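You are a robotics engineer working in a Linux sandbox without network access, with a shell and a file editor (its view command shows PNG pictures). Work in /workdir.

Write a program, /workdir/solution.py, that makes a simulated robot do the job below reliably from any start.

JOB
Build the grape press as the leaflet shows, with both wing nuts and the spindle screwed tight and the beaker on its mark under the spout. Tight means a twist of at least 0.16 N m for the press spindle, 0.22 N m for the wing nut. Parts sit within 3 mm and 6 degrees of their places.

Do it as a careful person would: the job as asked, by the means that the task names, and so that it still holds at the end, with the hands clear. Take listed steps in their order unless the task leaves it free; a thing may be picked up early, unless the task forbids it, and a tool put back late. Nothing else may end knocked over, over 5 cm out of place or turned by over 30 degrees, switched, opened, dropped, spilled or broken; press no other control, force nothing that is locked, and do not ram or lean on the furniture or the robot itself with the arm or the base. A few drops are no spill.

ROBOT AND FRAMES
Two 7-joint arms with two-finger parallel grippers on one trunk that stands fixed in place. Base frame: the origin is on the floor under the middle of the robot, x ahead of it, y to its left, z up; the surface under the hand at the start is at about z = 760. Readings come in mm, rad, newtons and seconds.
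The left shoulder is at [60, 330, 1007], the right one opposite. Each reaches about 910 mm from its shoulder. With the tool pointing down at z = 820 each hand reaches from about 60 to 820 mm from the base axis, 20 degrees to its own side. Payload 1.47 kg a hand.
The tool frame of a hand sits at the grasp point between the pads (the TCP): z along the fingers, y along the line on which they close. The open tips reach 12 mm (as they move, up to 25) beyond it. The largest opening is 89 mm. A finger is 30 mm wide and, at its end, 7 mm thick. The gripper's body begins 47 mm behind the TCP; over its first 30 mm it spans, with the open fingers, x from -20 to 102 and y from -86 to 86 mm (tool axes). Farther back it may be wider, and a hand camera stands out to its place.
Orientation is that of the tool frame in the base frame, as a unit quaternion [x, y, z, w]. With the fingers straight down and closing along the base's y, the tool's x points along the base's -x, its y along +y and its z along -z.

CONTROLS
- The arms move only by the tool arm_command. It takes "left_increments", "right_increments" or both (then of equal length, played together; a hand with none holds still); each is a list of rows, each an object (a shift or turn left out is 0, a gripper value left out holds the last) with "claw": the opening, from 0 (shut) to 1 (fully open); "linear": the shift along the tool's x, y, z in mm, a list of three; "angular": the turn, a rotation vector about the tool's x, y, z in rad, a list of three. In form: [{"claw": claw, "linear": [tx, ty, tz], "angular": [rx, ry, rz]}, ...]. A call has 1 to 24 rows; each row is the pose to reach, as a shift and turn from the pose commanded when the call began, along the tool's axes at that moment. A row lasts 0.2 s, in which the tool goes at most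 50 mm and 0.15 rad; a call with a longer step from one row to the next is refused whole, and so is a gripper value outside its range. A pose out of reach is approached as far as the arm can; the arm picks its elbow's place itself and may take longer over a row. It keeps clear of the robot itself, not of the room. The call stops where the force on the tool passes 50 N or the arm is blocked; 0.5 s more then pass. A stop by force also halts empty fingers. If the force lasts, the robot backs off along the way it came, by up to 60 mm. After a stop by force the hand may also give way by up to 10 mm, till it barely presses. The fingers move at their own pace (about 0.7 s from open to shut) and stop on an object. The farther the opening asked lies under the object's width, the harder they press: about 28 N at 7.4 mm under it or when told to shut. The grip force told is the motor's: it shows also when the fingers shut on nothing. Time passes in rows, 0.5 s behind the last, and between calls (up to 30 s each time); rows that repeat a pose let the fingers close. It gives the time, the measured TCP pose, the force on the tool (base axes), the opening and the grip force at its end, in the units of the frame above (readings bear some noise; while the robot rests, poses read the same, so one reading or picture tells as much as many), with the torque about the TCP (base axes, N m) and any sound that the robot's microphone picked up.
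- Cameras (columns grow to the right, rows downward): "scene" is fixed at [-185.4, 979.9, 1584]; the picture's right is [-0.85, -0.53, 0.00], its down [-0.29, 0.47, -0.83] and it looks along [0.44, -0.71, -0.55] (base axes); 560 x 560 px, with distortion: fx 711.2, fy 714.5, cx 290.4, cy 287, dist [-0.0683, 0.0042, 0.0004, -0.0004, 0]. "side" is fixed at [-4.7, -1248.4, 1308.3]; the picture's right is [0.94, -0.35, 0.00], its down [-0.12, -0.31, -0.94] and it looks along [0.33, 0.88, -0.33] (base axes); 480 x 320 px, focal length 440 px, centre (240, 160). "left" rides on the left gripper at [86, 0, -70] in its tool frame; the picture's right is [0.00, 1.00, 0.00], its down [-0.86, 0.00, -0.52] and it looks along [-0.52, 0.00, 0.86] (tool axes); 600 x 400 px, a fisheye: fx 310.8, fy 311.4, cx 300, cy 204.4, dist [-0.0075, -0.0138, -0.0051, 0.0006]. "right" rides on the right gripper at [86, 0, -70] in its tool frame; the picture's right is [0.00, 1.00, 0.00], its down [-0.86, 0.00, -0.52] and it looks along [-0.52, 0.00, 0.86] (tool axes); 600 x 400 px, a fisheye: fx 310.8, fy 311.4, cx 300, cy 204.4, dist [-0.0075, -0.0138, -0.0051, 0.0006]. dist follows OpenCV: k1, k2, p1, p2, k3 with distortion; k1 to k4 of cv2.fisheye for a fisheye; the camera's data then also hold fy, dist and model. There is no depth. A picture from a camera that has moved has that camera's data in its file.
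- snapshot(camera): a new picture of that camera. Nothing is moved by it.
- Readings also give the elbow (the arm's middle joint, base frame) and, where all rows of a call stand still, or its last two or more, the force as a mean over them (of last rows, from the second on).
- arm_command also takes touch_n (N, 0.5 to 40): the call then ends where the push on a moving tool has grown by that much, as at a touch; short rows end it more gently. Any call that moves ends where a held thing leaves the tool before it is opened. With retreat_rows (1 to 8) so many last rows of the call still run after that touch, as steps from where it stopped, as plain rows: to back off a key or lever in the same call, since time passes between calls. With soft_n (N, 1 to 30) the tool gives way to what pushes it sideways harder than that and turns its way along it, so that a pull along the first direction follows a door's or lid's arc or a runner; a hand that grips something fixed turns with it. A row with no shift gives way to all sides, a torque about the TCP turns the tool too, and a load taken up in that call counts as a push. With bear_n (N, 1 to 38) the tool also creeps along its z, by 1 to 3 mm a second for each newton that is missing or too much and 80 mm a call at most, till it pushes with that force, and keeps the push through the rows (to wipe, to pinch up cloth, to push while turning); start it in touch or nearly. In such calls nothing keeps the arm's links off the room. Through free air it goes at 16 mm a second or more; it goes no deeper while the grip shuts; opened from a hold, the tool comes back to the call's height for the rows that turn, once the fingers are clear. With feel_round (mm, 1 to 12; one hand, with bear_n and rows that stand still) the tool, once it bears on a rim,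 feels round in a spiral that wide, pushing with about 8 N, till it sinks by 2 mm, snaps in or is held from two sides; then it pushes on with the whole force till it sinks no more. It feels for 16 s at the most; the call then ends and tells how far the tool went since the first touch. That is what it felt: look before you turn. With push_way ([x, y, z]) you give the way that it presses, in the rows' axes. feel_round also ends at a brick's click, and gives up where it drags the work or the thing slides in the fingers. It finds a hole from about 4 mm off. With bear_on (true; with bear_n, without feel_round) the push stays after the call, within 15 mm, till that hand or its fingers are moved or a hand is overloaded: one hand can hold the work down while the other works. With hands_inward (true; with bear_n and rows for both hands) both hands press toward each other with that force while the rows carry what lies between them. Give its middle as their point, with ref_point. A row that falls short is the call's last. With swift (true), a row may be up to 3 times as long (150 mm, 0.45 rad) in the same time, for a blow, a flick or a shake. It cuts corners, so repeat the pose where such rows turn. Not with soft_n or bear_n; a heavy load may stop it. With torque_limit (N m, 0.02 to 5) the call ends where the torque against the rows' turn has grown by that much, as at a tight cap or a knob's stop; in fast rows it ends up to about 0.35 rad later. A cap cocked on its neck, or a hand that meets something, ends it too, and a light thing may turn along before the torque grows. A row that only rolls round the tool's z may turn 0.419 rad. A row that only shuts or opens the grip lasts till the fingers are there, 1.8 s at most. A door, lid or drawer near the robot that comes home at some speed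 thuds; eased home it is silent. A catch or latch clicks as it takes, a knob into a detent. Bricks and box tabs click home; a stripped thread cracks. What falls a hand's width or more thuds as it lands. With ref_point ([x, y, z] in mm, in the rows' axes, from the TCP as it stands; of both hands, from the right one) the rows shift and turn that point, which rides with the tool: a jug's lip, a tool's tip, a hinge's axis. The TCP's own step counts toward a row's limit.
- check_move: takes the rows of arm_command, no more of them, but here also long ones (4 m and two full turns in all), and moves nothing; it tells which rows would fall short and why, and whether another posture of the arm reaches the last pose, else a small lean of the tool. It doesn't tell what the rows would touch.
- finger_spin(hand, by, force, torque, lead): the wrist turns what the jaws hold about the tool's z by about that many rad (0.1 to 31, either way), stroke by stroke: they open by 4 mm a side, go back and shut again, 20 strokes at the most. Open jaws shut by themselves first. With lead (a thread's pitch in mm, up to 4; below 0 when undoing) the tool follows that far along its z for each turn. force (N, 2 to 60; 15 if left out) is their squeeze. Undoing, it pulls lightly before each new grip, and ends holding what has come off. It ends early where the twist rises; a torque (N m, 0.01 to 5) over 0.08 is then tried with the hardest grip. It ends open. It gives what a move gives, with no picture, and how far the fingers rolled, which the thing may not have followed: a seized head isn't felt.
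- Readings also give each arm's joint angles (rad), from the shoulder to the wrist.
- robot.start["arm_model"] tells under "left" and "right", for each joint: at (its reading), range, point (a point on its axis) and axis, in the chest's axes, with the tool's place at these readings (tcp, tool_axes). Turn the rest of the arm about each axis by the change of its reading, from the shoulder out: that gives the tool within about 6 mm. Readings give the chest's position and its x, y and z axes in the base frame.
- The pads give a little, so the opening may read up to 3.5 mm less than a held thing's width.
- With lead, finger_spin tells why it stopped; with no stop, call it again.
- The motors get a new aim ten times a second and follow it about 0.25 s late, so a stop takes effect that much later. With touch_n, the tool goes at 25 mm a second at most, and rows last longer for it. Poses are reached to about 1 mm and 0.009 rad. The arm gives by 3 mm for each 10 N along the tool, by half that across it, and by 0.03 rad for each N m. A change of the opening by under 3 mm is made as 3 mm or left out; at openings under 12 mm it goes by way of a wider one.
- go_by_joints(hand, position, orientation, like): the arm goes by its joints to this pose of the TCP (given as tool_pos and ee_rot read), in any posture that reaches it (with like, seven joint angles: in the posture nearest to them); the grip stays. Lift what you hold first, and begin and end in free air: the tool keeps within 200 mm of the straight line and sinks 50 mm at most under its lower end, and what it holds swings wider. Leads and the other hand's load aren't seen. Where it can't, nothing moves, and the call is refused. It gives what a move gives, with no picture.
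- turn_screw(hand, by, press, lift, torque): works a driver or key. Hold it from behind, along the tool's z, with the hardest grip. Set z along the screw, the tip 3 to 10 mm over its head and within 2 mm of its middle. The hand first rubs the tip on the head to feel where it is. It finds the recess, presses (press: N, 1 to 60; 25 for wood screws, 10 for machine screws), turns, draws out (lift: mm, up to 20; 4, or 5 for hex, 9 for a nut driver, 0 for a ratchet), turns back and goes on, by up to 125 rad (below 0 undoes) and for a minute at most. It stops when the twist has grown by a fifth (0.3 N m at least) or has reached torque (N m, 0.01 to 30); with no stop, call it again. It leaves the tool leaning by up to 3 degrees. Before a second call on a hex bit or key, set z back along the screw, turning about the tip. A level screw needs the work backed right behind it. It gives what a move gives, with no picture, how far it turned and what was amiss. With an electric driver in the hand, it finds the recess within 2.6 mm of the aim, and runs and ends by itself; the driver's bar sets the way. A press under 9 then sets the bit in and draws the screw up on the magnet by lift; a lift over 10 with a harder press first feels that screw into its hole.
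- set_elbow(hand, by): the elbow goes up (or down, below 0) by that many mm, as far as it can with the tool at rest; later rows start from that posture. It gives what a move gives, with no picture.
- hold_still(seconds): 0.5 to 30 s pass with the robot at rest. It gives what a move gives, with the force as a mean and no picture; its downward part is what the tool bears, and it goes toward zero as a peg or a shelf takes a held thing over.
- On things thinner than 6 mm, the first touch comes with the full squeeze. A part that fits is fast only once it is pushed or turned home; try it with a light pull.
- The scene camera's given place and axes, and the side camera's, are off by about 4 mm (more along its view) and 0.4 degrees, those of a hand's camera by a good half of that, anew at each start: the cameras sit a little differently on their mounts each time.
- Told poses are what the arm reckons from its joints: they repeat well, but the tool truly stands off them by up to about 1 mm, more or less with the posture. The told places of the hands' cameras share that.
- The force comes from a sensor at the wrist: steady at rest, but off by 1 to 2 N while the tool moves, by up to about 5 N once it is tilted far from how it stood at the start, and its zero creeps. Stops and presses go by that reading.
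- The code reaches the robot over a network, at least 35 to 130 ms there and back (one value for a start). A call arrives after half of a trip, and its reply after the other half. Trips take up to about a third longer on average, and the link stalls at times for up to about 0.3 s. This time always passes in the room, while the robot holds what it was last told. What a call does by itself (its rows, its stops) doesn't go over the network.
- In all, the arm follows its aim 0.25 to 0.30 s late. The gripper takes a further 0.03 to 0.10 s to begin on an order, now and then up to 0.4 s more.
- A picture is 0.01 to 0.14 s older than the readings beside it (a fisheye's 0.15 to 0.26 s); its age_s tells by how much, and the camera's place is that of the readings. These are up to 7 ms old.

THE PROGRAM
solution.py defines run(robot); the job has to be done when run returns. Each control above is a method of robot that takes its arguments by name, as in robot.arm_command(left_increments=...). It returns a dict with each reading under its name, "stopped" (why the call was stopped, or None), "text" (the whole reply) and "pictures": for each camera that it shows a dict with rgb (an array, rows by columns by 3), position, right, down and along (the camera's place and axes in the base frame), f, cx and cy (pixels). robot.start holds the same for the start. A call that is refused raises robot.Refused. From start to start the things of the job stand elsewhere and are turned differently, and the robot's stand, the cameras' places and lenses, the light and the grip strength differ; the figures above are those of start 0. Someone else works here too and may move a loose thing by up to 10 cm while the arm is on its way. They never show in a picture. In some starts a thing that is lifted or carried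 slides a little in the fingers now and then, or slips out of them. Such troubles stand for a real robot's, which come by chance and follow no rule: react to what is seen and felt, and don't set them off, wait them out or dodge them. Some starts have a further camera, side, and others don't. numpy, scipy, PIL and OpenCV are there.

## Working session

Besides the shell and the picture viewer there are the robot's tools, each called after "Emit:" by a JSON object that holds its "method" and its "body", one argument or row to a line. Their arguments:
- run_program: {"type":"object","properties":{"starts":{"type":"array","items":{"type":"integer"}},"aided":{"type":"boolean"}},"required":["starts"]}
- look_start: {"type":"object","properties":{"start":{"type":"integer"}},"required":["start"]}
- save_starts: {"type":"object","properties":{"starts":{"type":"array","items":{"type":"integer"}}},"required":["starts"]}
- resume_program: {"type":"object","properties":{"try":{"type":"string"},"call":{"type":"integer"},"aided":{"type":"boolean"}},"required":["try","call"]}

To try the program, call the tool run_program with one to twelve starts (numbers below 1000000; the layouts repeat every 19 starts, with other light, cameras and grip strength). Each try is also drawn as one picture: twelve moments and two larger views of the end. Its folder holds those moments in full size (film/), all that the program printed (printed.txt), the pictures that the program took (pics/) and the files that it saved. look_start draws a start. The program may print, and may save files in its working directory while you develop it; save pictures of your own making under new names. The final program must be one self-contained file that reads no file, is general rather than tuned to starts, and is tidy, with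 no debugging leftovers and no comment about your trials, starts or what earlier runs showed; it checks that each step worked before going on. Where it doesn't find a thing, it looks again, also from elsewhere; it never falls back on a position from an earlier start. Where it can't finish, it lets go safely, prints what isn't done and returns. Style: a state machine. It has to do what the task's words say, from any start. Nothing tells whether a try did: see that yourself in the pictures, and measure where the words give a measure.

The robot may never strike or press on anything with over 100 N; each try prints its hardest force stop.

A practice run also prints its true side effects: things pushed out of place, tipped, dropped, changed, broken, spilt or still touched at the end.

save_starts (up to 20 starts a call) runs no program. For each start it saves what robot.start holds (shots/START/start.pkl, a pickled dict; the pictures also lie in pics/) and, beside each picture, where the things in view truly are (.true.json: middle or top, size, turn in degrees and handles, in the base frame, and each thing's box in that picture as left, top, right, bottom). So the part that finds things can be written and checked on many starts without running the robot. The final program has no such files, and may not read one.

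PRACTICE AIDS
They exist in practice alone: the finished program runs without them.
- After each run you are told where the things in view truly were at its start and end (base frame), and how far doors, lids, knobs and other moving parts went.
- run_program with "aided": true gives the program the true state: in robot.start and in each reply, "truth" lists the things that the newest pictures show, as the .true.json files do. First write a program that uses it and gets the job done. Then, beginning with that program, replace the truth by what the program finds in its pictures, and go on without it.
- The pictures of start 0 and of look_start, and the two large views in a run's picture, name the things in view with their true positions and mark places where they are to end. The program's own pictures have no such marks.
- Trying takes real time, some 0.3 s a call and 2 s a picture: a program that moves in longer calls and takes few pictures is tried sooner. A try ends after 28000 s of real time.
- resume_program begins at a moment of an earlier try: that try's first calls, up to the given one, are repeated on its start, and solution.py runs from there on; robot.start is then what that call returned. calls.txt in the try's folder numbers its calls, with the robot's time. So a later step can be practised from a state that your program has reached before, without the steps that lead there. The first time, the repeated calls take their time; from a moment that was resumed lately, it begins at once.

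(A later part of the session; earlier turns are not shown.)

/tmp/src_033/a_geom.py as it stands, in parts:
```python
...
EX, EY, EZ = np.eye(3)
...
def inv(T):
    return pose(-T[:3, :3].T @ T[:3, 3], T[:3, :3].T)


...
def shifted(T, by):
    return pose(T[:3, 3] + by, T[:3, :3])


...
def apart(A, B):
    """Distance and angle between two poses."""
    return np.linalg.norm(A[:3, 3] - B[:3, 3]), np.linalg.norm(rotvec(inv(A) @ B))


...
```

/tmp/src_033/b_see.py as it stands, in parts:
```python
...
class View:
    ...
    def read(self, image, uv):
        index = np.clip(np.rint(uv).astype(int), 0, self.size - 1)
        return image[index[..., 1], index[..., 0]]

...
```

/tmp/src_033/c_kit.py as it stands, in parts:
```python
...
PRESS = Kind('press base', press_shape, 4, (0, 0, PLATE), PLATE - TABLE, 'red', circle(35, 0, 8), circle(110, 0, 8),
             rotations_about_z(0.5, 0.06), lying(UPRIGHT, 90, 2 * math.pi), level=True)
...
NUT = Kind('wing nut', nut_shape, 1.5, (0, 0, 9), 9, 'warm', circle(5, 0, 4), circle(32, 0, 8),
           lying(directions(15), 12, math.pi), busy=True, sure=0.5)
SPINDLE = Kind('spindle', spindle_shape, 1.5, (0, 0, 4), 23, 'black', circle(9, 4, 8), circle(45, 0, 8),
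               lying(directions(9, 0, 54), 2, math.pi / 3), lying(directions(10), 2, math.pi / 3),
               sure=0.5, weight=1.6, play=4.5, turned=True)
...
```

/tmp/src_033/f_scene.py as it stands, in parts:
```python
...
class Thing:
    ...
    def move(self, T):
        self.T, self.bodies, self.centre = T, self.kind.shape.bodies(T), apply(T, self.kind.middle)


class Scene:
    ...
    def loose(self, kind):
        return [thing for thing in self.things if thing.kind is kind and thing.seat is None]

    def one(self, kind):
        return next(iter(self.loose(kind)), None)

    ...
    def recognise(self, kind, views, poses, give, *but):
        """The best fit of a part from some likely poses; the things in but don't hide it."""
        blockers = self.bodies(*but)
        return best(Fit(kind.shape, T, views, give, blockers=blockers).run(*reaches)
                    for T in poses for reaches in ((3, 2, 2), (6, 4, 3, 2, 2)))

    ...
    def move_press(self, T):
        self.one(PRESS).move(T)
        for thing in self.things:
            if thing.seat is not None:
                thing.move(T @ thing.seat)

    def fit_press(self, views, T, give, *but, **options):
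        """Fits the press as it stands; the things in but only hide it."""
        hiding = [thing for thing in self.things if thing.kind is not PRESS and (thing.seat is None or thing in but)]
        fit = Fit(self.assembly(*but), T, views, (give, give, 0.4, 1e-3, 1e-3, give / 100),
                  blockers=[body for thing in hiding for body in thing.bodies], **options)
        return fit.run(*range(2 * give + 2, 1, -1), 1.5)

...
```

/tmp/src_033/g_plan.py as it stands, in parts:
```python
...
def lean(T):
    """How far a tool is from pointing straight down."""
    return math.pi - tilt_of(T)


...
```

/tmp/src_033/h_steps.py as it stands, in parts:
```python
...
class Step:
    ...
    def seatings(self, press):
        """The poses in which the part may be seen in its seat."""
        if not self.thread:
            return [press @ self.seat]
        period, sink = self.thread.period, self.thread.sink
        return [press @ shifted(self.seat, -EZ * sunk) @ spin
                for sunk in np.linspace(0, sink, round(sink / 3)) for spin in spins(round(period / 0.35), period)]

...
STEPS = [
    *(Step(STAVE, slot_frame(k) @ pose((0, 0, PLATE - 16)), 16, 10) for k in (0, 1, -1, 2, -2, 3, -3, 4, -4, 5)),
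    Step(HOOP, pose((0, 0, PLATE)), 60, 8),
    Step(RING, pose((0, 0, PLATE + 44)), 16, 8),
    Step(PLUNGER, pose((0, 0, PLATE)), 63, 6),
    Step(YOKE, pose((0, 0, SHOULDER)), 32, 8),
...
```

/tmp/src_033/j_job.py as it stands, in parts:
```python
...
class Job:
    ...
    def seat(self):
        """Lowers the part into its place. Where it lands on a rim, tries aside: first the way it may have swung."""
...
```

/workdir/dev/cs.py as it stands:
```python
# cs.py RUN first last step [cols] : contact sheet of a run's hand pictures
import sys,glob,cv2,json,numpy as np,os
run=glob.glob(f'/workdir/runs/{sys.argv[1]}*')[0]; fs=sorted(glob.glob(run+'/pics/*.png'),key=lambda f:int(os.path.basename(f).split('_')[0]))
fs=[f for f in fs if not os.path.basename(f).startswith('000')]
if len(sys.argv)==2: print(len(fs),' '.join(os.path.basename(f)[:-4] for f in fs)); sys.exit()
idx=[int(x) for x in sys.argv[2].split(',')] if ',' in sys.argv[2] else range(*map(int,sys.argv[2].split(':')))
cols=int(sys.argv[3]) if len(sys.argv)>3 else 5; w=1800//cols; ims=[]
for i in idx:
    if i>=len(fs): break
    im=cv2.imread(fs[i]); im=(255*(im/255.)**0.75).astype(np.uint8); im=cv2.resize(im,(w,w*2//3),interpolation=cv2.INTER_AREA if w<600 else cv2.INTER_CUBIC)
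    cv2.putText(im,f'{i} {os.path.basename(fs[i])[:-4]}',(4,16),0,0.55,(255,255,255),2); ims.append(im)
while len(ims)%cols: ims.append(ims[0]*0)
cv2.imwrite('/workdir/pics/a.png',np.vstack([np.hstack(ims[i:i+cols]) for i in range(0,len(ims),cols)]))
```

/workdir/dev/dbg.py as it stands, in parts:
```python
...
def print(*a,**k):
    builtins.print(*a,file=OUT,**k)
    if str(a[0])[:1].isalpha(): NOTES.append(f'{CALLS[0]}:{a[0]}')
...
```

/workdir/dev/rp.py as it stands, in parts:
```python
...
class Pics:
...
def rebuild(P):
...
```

View /workdir/pics/a.png

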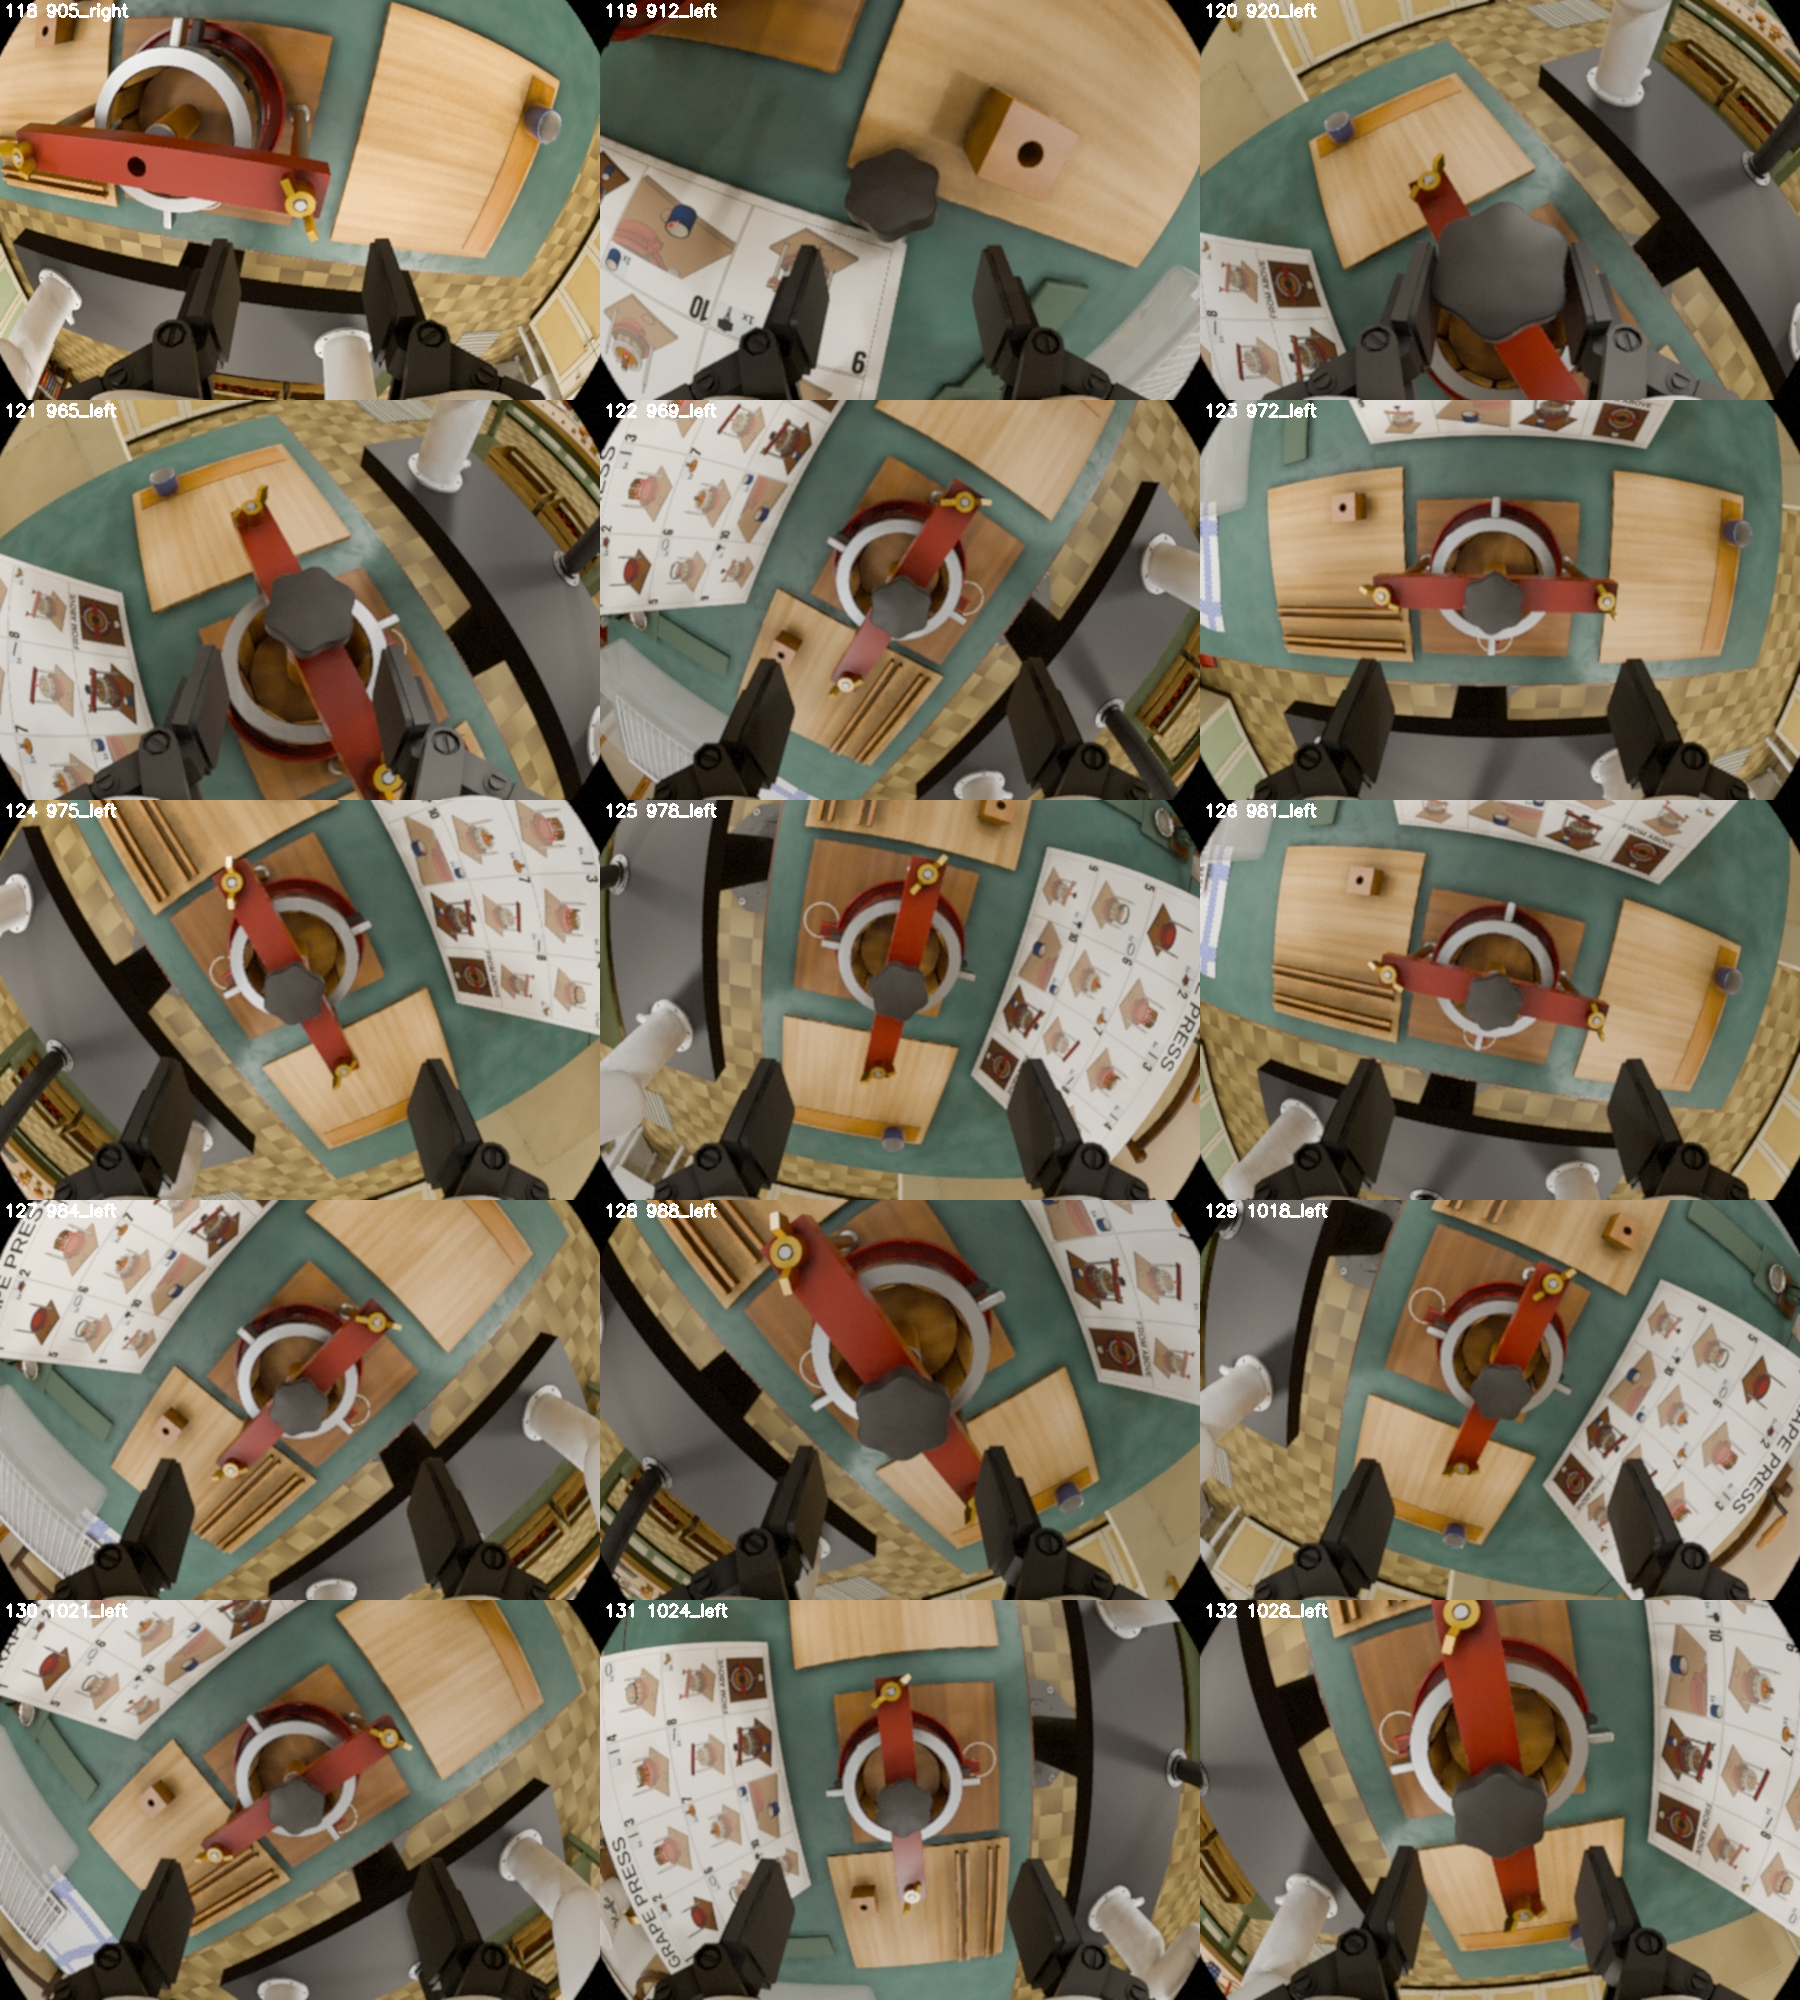

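```bash
cd /workdir && python3 dev/cs.py 033_start139 | tr ' ' '\n' | tail -n +2 | awk '{printf "%d:%s ", NR-1, $1}' | tr ' ' '\n' | sed -n 60,112p | tr '\n' ' '; python3 dev/cs.py 033_start139 76:106:1 5; grep -n "YOKE" src/c_kit.py src/f_scene.py src/c_spot.py
```

```text
59:402_left 60:415_left 61:418_left 62:421_left 63:424_left 64:427_left 65:431_left 66:438_right 67:446_right 68:456_right 69:464_left 70:478_left 71:481_left 72:484_left 73:487_left 74:490_left 75:493_left 76:501_right 77:510_right 78:518_right 79:524_right 80:536_right 81:539_right 82:543_right 83:547_right 84:550_right 85:553_right 86:557_right 87:566_right 88:578_right 89:581_right 90:584_right 91:587_right 92:590_right 93:593_right 94:600_left 95:609_left 96:621_left 97:624_left 98:629_left 99:636_right 100:645_right 101:656_right 102:659_right 103:662_right 104:669_left 105:679_left 106:687_left 107:693_left 108:770_left 109:776_right 110:788_right 111:799_right src/c_kit.py:212:YOKE = Kind('yoke', yoke_shape, 3, (0, 0, 9), 9, 'red', streaks(112, 8), circle(135, 0, 8),
```

View /workdir/pics/a.png

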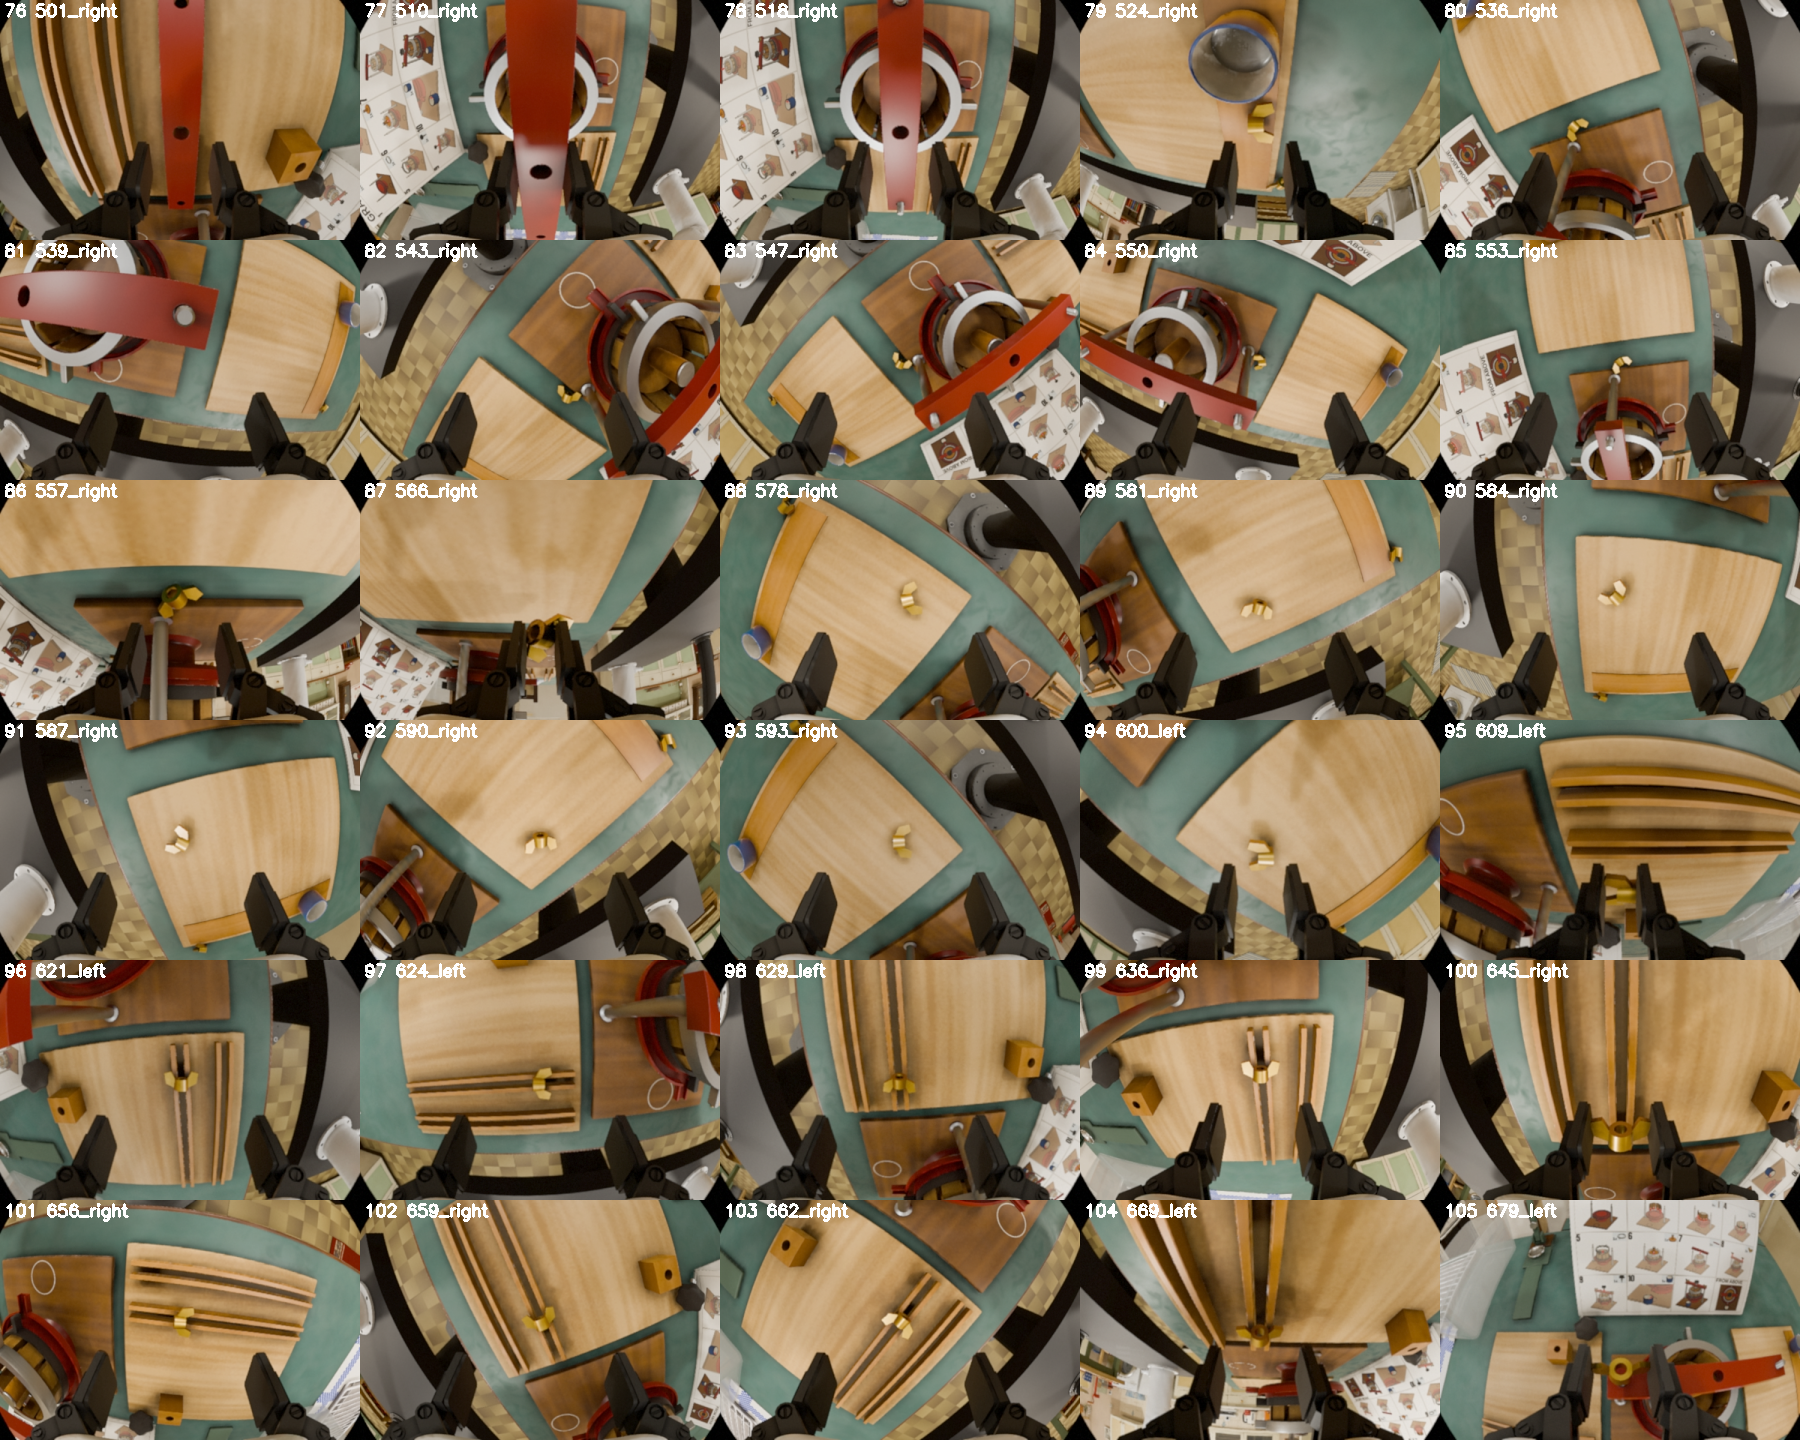

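```bash
cd /workdir && python3 dev/cs.py 033_start139 16,17,68,69,70,71,72,73,74,75,76,77 3; sed -n 150,220p src/c_kit.py; grep -n "def yoke_shape" -A14 src/c_kit.py
```

```text
def rotations_about_z(half, step):
    return np.array([rot(EZ * a) for a in span(half, step)])


def streaks(length, z):
    """Level rows of probes in many directions."""
    return np.array([np.outer(span(length, length / 4), way) + EZ * z for way in circle(1, 0, 36)[:18]])


class Kind:
    """A sort of thing: its shape, how to spot it and the ways it may lie.

    Where its middle lies at height over the ground, one set of probes round that middle shows
    its tint and the halo doesn't. usual and unusual are rotations in which to look for it, and sure
    is the share of its edges that has to be found. It may be busy (full of corners), level (always
    upright on the table) or turned (round about its z). weight is in N; play is how far apart
    the tries lie when it misses its hole.
    """

    def __init__(self, name, build, step, middle, height, tint, probes, halo, usual, unusual=None,
                 busy=False, sure=0.55, level=False, weight=0.3, play=1.7, lugs=None, turned=False):
        self.name, self.shape, self.rough = name, build(step), build(2 * step)
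        self.middle, self.height = np.array(middle, float), height
        self.tint, self.probes, self.halo = tint, probes.reshape(-1, *probes.shape[-2:]), halo
        self.usual, self.unusual = usual, usual if unusual is None else unusual
        self.busy, self.sure, self.level, self.lugs, self.turned = busy, sure, level, lugs, turned
        self.weight, self.play = weight, play
        self.corners = np.vstack([s.corners for s in self.shape.solids])
        self.radius = np.linalg.norm(self.corners - self.middle, axis=1).max()
        self.coarse = np.clip(self.radius / 30, 1.3, 2.4)

    def shown_by(self, fit):
        """Whether a fit found enough of the edges, in all directions and in more than one picture."""
        return (fit.match > self.sure and fit.weakest > 0.18 and fit.evidence > 2 * min(self.radius, 35)
                and len(fit.views) > 1)

    def balls(self):
        return np.vstack([skin(solid, 4 * self.shape.step) for solid in self.shape.solids])


UPRIGHT = [EZ]
TRAY_AREA, TRAY_HALO = grid(span(140, 35), span(120, 30), [0]), circle(1, 0, 4) * (175, 150, 0)
PRESS = Kind('press base', press_shape, 4, (0, 0, PLATE), PLATE - TABLE, 'red', circle(35, 0, 8), circle(110, 0, 8),
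             rotations_about_z(0.5, 0.06), lying(UPRIGHT, 90, 2 * math.pi), level=True)
RACK = Kind('rack tray', rack_shape, 5, (0, 0, BOARD), 10, 'warm', TRAY_AREA, TRAY_HALO,
            rotations_about_z(0.2, 0.04), level=True)
MAT = Kind('mat tray', mat_shape, 5, (0, 0, BOARD), 10, 'warm', TRAY_AREA, TRAY_HALO,
           rotations_about_z(0.2, 0.04), level=True)
LEAFLET = Kind('leaflet', leaflet_shape, 5, (75.5, 0, 891), 131, 'white',
               np.array([(75 * u, y, 131 * u) for u in span(0.9, 0.3) for y in span(200, 40)]),
               np.array([(-85, -100, -131), (-85, 100, -131), (-40, -230, -70), (-40, 230, -70)]),
               rotations_about_z(0.3, 0.03), level=True)
STAVE = Kind('stave', stave_shape, 2, (0, 0, 38), 6, 'warm', streaks(30, 3), circle(50, 0, 8),
             lying(directions(9, 0, 0)[:20], 2, math.pi), lying(directions(11, 0), 8, math.pi), busy=True)
HOOP = Kind('lower hoop', hoop_shape, 3, (0, 0, 8), 8, 'black', circle(65.5, 6, 20), circle(40, 0, 8),
            lying(UPRIGHT, 30, math.pi), lying(directions(9, 18), 1, math.pi), weight=2, lugs=lugs_shape(2, 16))
RING = Kind('top ring', ring_shape, 3, (0, 0, 10), 10, 'grey', circle(60, 8, 20), circle(35, 0, 8),
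            lying(UPRIGHT, 30, math.pi), lying(directions(9, 18), 1, math.pi), weight=2, lugs=lugs_shape(2, 14))
PLUNGER = Kind('plunger', plunger_shape, 3, (0, 0, 45), 45, 'grey', circle(6, 29, 4), circle(26, 29, 8),
               lying(UPRIGHT, 1, math.pi), lying(directions(10, -40), 1, math.pi), weight=3, turned=True)
YOKE = Kind('yoke', yoke_shape, 3, (0, 0, 9), 9, 'red', streaks(112, 8), circle(135, 0, 8),
            lying(UPRIGHT, 60, math.pi), rolled(directions(4, -20, 20), 2), sure=0.68, weight=4)
NUT = Kind('wing nut', nut_shape, 1.5, (0, 0, 9), 9, 'warm', circle(5, 0, 4), circle(32, 0, 8),
           lying(directions(15), 12, math.pi), busy=True, sure=0.5)
SPINDLE = Kind('spindle', spindle_shape, 1.5, (0, 0, 4), 23, 'black', circle(9, 4, 8), circle(45, 0, 8),
               lying(directions(9, 0, 54), 2, math.pi / 3), lying(directions(10), 2, math.pi / 3),
               sure=0.5, weight=1.6, play=4.5, turned=True)
BEAKER = Kind('beaker', beaker_shape, 2, (0, 0, 18), 20, 'enamel', circle(15, 12, 12), circle(42, 8, 8),
              lying(directions(9, 45), 1, math.pi), lying(directions(10), 1, math.pi), sure=0.52, turned=True)
68:def yoke_shape(step):
69-    s = Shape(step).box(-15, 15, -114, 114, 0, 18)
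70-    for y, radius in ((-100, 4.5), (0, 6.4), (100, 4.5)):
71-        s.rim(radius, 18, 1, 0, (0, y, 0)).rim(radius, 0, -1, 0, (0, y, 0))
72-    return s
73-
74-
75-def nut_shape(step):
76-    s = Shape(step).wall(8.8, 0, 13.2, 8, n=24).rim(8.8, 0, -1).rim(8, 13.2).rim(3.8, 13.2, 1, 0).rim(5.5, 0, -1, 0)
77-    for side in (0, math.pi):
78-        s.prism([(7.6, 2.1), (18, 8.1), (20, 20.1), (11.9, 22.2), (6.2, 10.9)], -2, 2,
79-                turn(EZ * side) @ turn(EX * math.pi / 2))
80-    return s.fill(drum(8.8, 0, 13.2, 8))
81-
82-
```

View /workdir/pics/a.png

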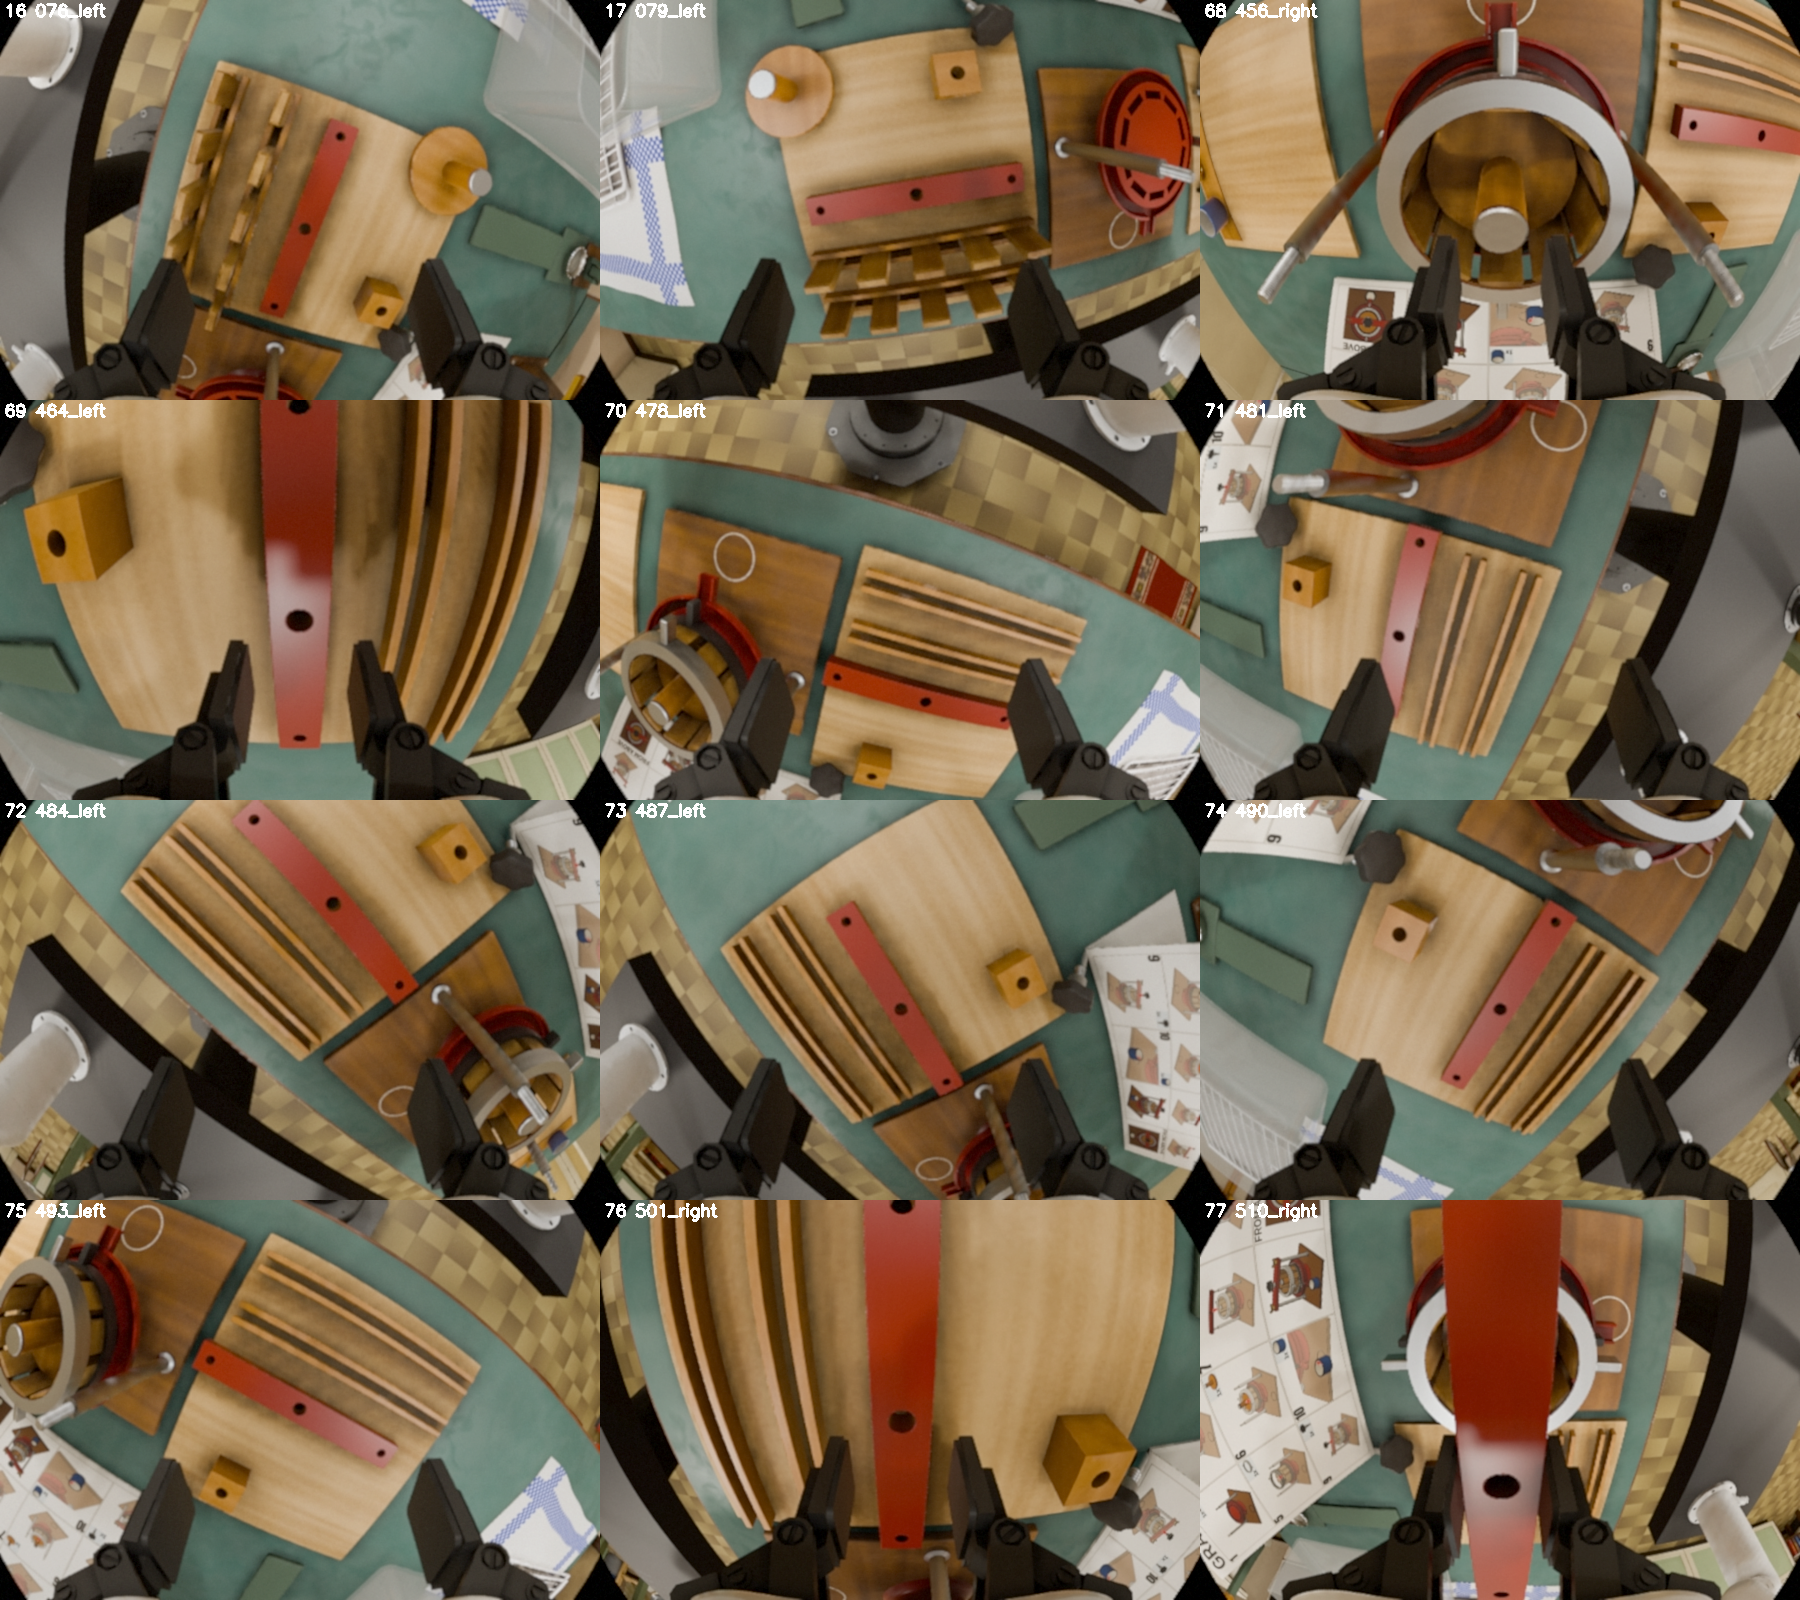

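```bash
cd /workdir && export OPENBLAS_NUM_THREADS=1 && cat > /tmp/a139.py <<'E'
exec(open('/workdir/dev/rp.py').read())
P=Pics('033_start139'); arms,sc=rebuild(P); pr=sc.one(PRESS).T
sp=sc.loose(SPINDLE)[0]; print('spindle at start',sp.T[:3,3].round(1),sp.T[:3,2].round(2))
for step in STEPS[:14]:
    th=min(sc.loose(step.kind),key=lambda t:math.dist(t.centre,pr[:3,3])); th.move(pr@step.seat); th.seat=step.seat
for n in sc.loose(NUT): sc.things.remove(n)
step=STEPS[16]
print('seat z',step.seat[2,3])
for idx in ([121],[122,123,124],[125,126,127],[128],[129,130,131],[132],[133,134,135],[185,186,187],[188]):
    v=[P(i,63) for i in idx]
    f=sc.fit_press(v,sc.one(PRESS).T,2,sp); sc.move_press(f.T); pr=f.T
    fit=sc.recognise(SPINDLE,v,step.seatings(pr)+[shifted(T,-4*EZ) for T in step.seatings(pr)[-3:]],(3,3,3,0.1,0.1,0.1),sp)
    R=inv(pr)@fit.T; print(idx,round(f.match,2),round(fit.match,2),(R[:3,3]-step.seat[:3,3]).round(1),R[:3,2].round(3))
v=P(119,62); 
fit=sc.recognise(SPINDLE,[v],[sp.T],(2,2,0.4,1e-3,1e-3,1e-3),sp); print('approach',fit.match,apart(fit.T,sp.T))
tool=P(120,51).tool; print('tool lean',lean(tool),tool[:3,3])
print('pick tool',v.tool.round(2))
E
timeout -s INT 500 python3 /tmp/a139.py 2>&1 | tail -30; grep -n "def fit_in_hand" -A22 src/*.py; grep -n "def spindle_shape" -A16 src/c_kit.py
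```

```text
spindle at start [656.6 119.6 791.2] [-0.8  -0.28  0.53]
seat z 981.0
[121] 0.45 0.79 [  0.4  -0.3 -11.4] [-0.05 -0.05  1.  ]
[122, 123, 124] 0.55 0.82 [  0.7  -2.1 -11.9] [-0.1   0.    0.99]
[125, 126, 127] 0.57 0.75 [  0.1  -2.2 -12.8] [-0.05 -0.01  1.  ]
[128] 0.54 0.81 [ -0.   -1.3 -11.9] [-0.02 -0.04  1.  ]
[129, 130, 131] 0.56 0.71 [  0.1  -2.2 -12.2] [-0.06  0.01  1.  ]
[132] 0.51 0.81 [  0.   -2.1 -12.9] [-0.01 -0.02  1.  ]
[133, 134, 135] 0.56 0.75 [  0.1  -1.6 -12.8] [ 0.   -0.01  1.  ]
[185, 186, 187] 0.57 0.73 [  0.9  -2.  -12.5] [-0.09  0.    1.  ]
[188] 0.53 0.77 [  0.7  -1.6 -12.7] [-0.   -0.03  1.  ]
approach 0.47391788472898333 (3.817007671220538, 0.0001044435325924329)
tool lean 1.0420165900549994 [ 524.4   -39.98 1031.43]
pick tool [[ -0.94  -0.34  -0.02 660.8 ]
 [ -0.34   0.94  -0.02 122.44]
 [  0.03  -0.02  -1.   866.88]
 [  0.     0.     0.     1.  ]]
src/c_spot.py:79:def fit_in_hand(kind, hold, view):
src/c_spot.py-80-    """The fit of a held part: where it was gripped or slid straight down, unless it has clearly swung."""
src/c_spot.py-81-    _, closing, along = view.tool[:3, :3].T
src/c_spot.py-82-    down = unit(closing * closing[2] - EZ + 0.01 * along)
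src/c_spot.py-83-    axes, pivot = np.column_stack([np.cross(closing, down), closing, down]), apply(view.tool, 12 * EZ)
src/c_spot.py-84-
src/c_spot.py-85-    def fit(aside, slide, swing, give, *reaches):
src/c_spot.py-86-        T = nudged(view.tool @ hold, np.concatenate([axes @ (aside, 0, slide), closing * swing]), pivot)
src/c_spot.py-87-        return Fit(kind.shape, T, [view], give, axes, pivot=apply(inv(T), pivot)).run(*reaches)
src/c_spot.py-88-    firm, *slid = [fit(0, slide, 0, (0.6, 0.4, 1, 0.012, 0.02, 0.012), 4, 3, 2, 2) for slide in range(0, 18, 3)]
src/c_spot.py-89-    swung = [fit(*moved, (4, 0.5, 4, 0.03, 0.15, 0.03), 6, 4, 3, 2)
src/c_spot.py-90-             for moved in grid((-4, 0, 4), (0, 5), span(0.3, 0.15))]
src/c_spot.py-91-    return max((firm.match, firm), (best(slid).match - 0.025, best(slid)), (best(swung).match - 0.12, best(swung)),
src/c_spot.py-92-               key=lambda pair: pair[0])[1]
83:def spindle_shape(step):
84-    """The spindle, about the underside of its six-lobed knob."""
85-    s = Shape(step).wall(2, -56, -52, 4.4).cylinder(4.4, -52, -31, ends=(False, False))
86-    s.cylinder(5.2, -31, -18, ends=(False, False)).cylinder(10.7, -18, 0, ends=(True, False))
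87-    n = 6 * round(26 / step)
88-    edge = circle(1, 0, n) * (23.8 + 1.7 * np.cos(12 * math.pi * np.arange(n) / n))[:, None]
89-    way = np.roll(edge, -1, 0) - np.roll(edge, 1, 0)
90-    normal = unit(np.cross(way, EZ))
91-    s.add(edge, way, -EZ, normal).add(edge + 12 * EZ, way, EZ, normal)
92-    lobes = np.linalg.norm(edge, axis=1) > 24
93-    for z in np.arange(step / 2, 12, step):
94-        s.add((edge + z * EZ)[lobes], EZ, *[(normal + np.roll(normal, k, 0))[lobes] for k in (1, -1)], smooth=True)
95-    return s.fill(drum(25.8, -3.8, 12))
96-
97-
98-def tray_shape(step):
99-    return Shape(step).box(-155, 155, -135, 135, TABLE, BOARD, foot=False)
```

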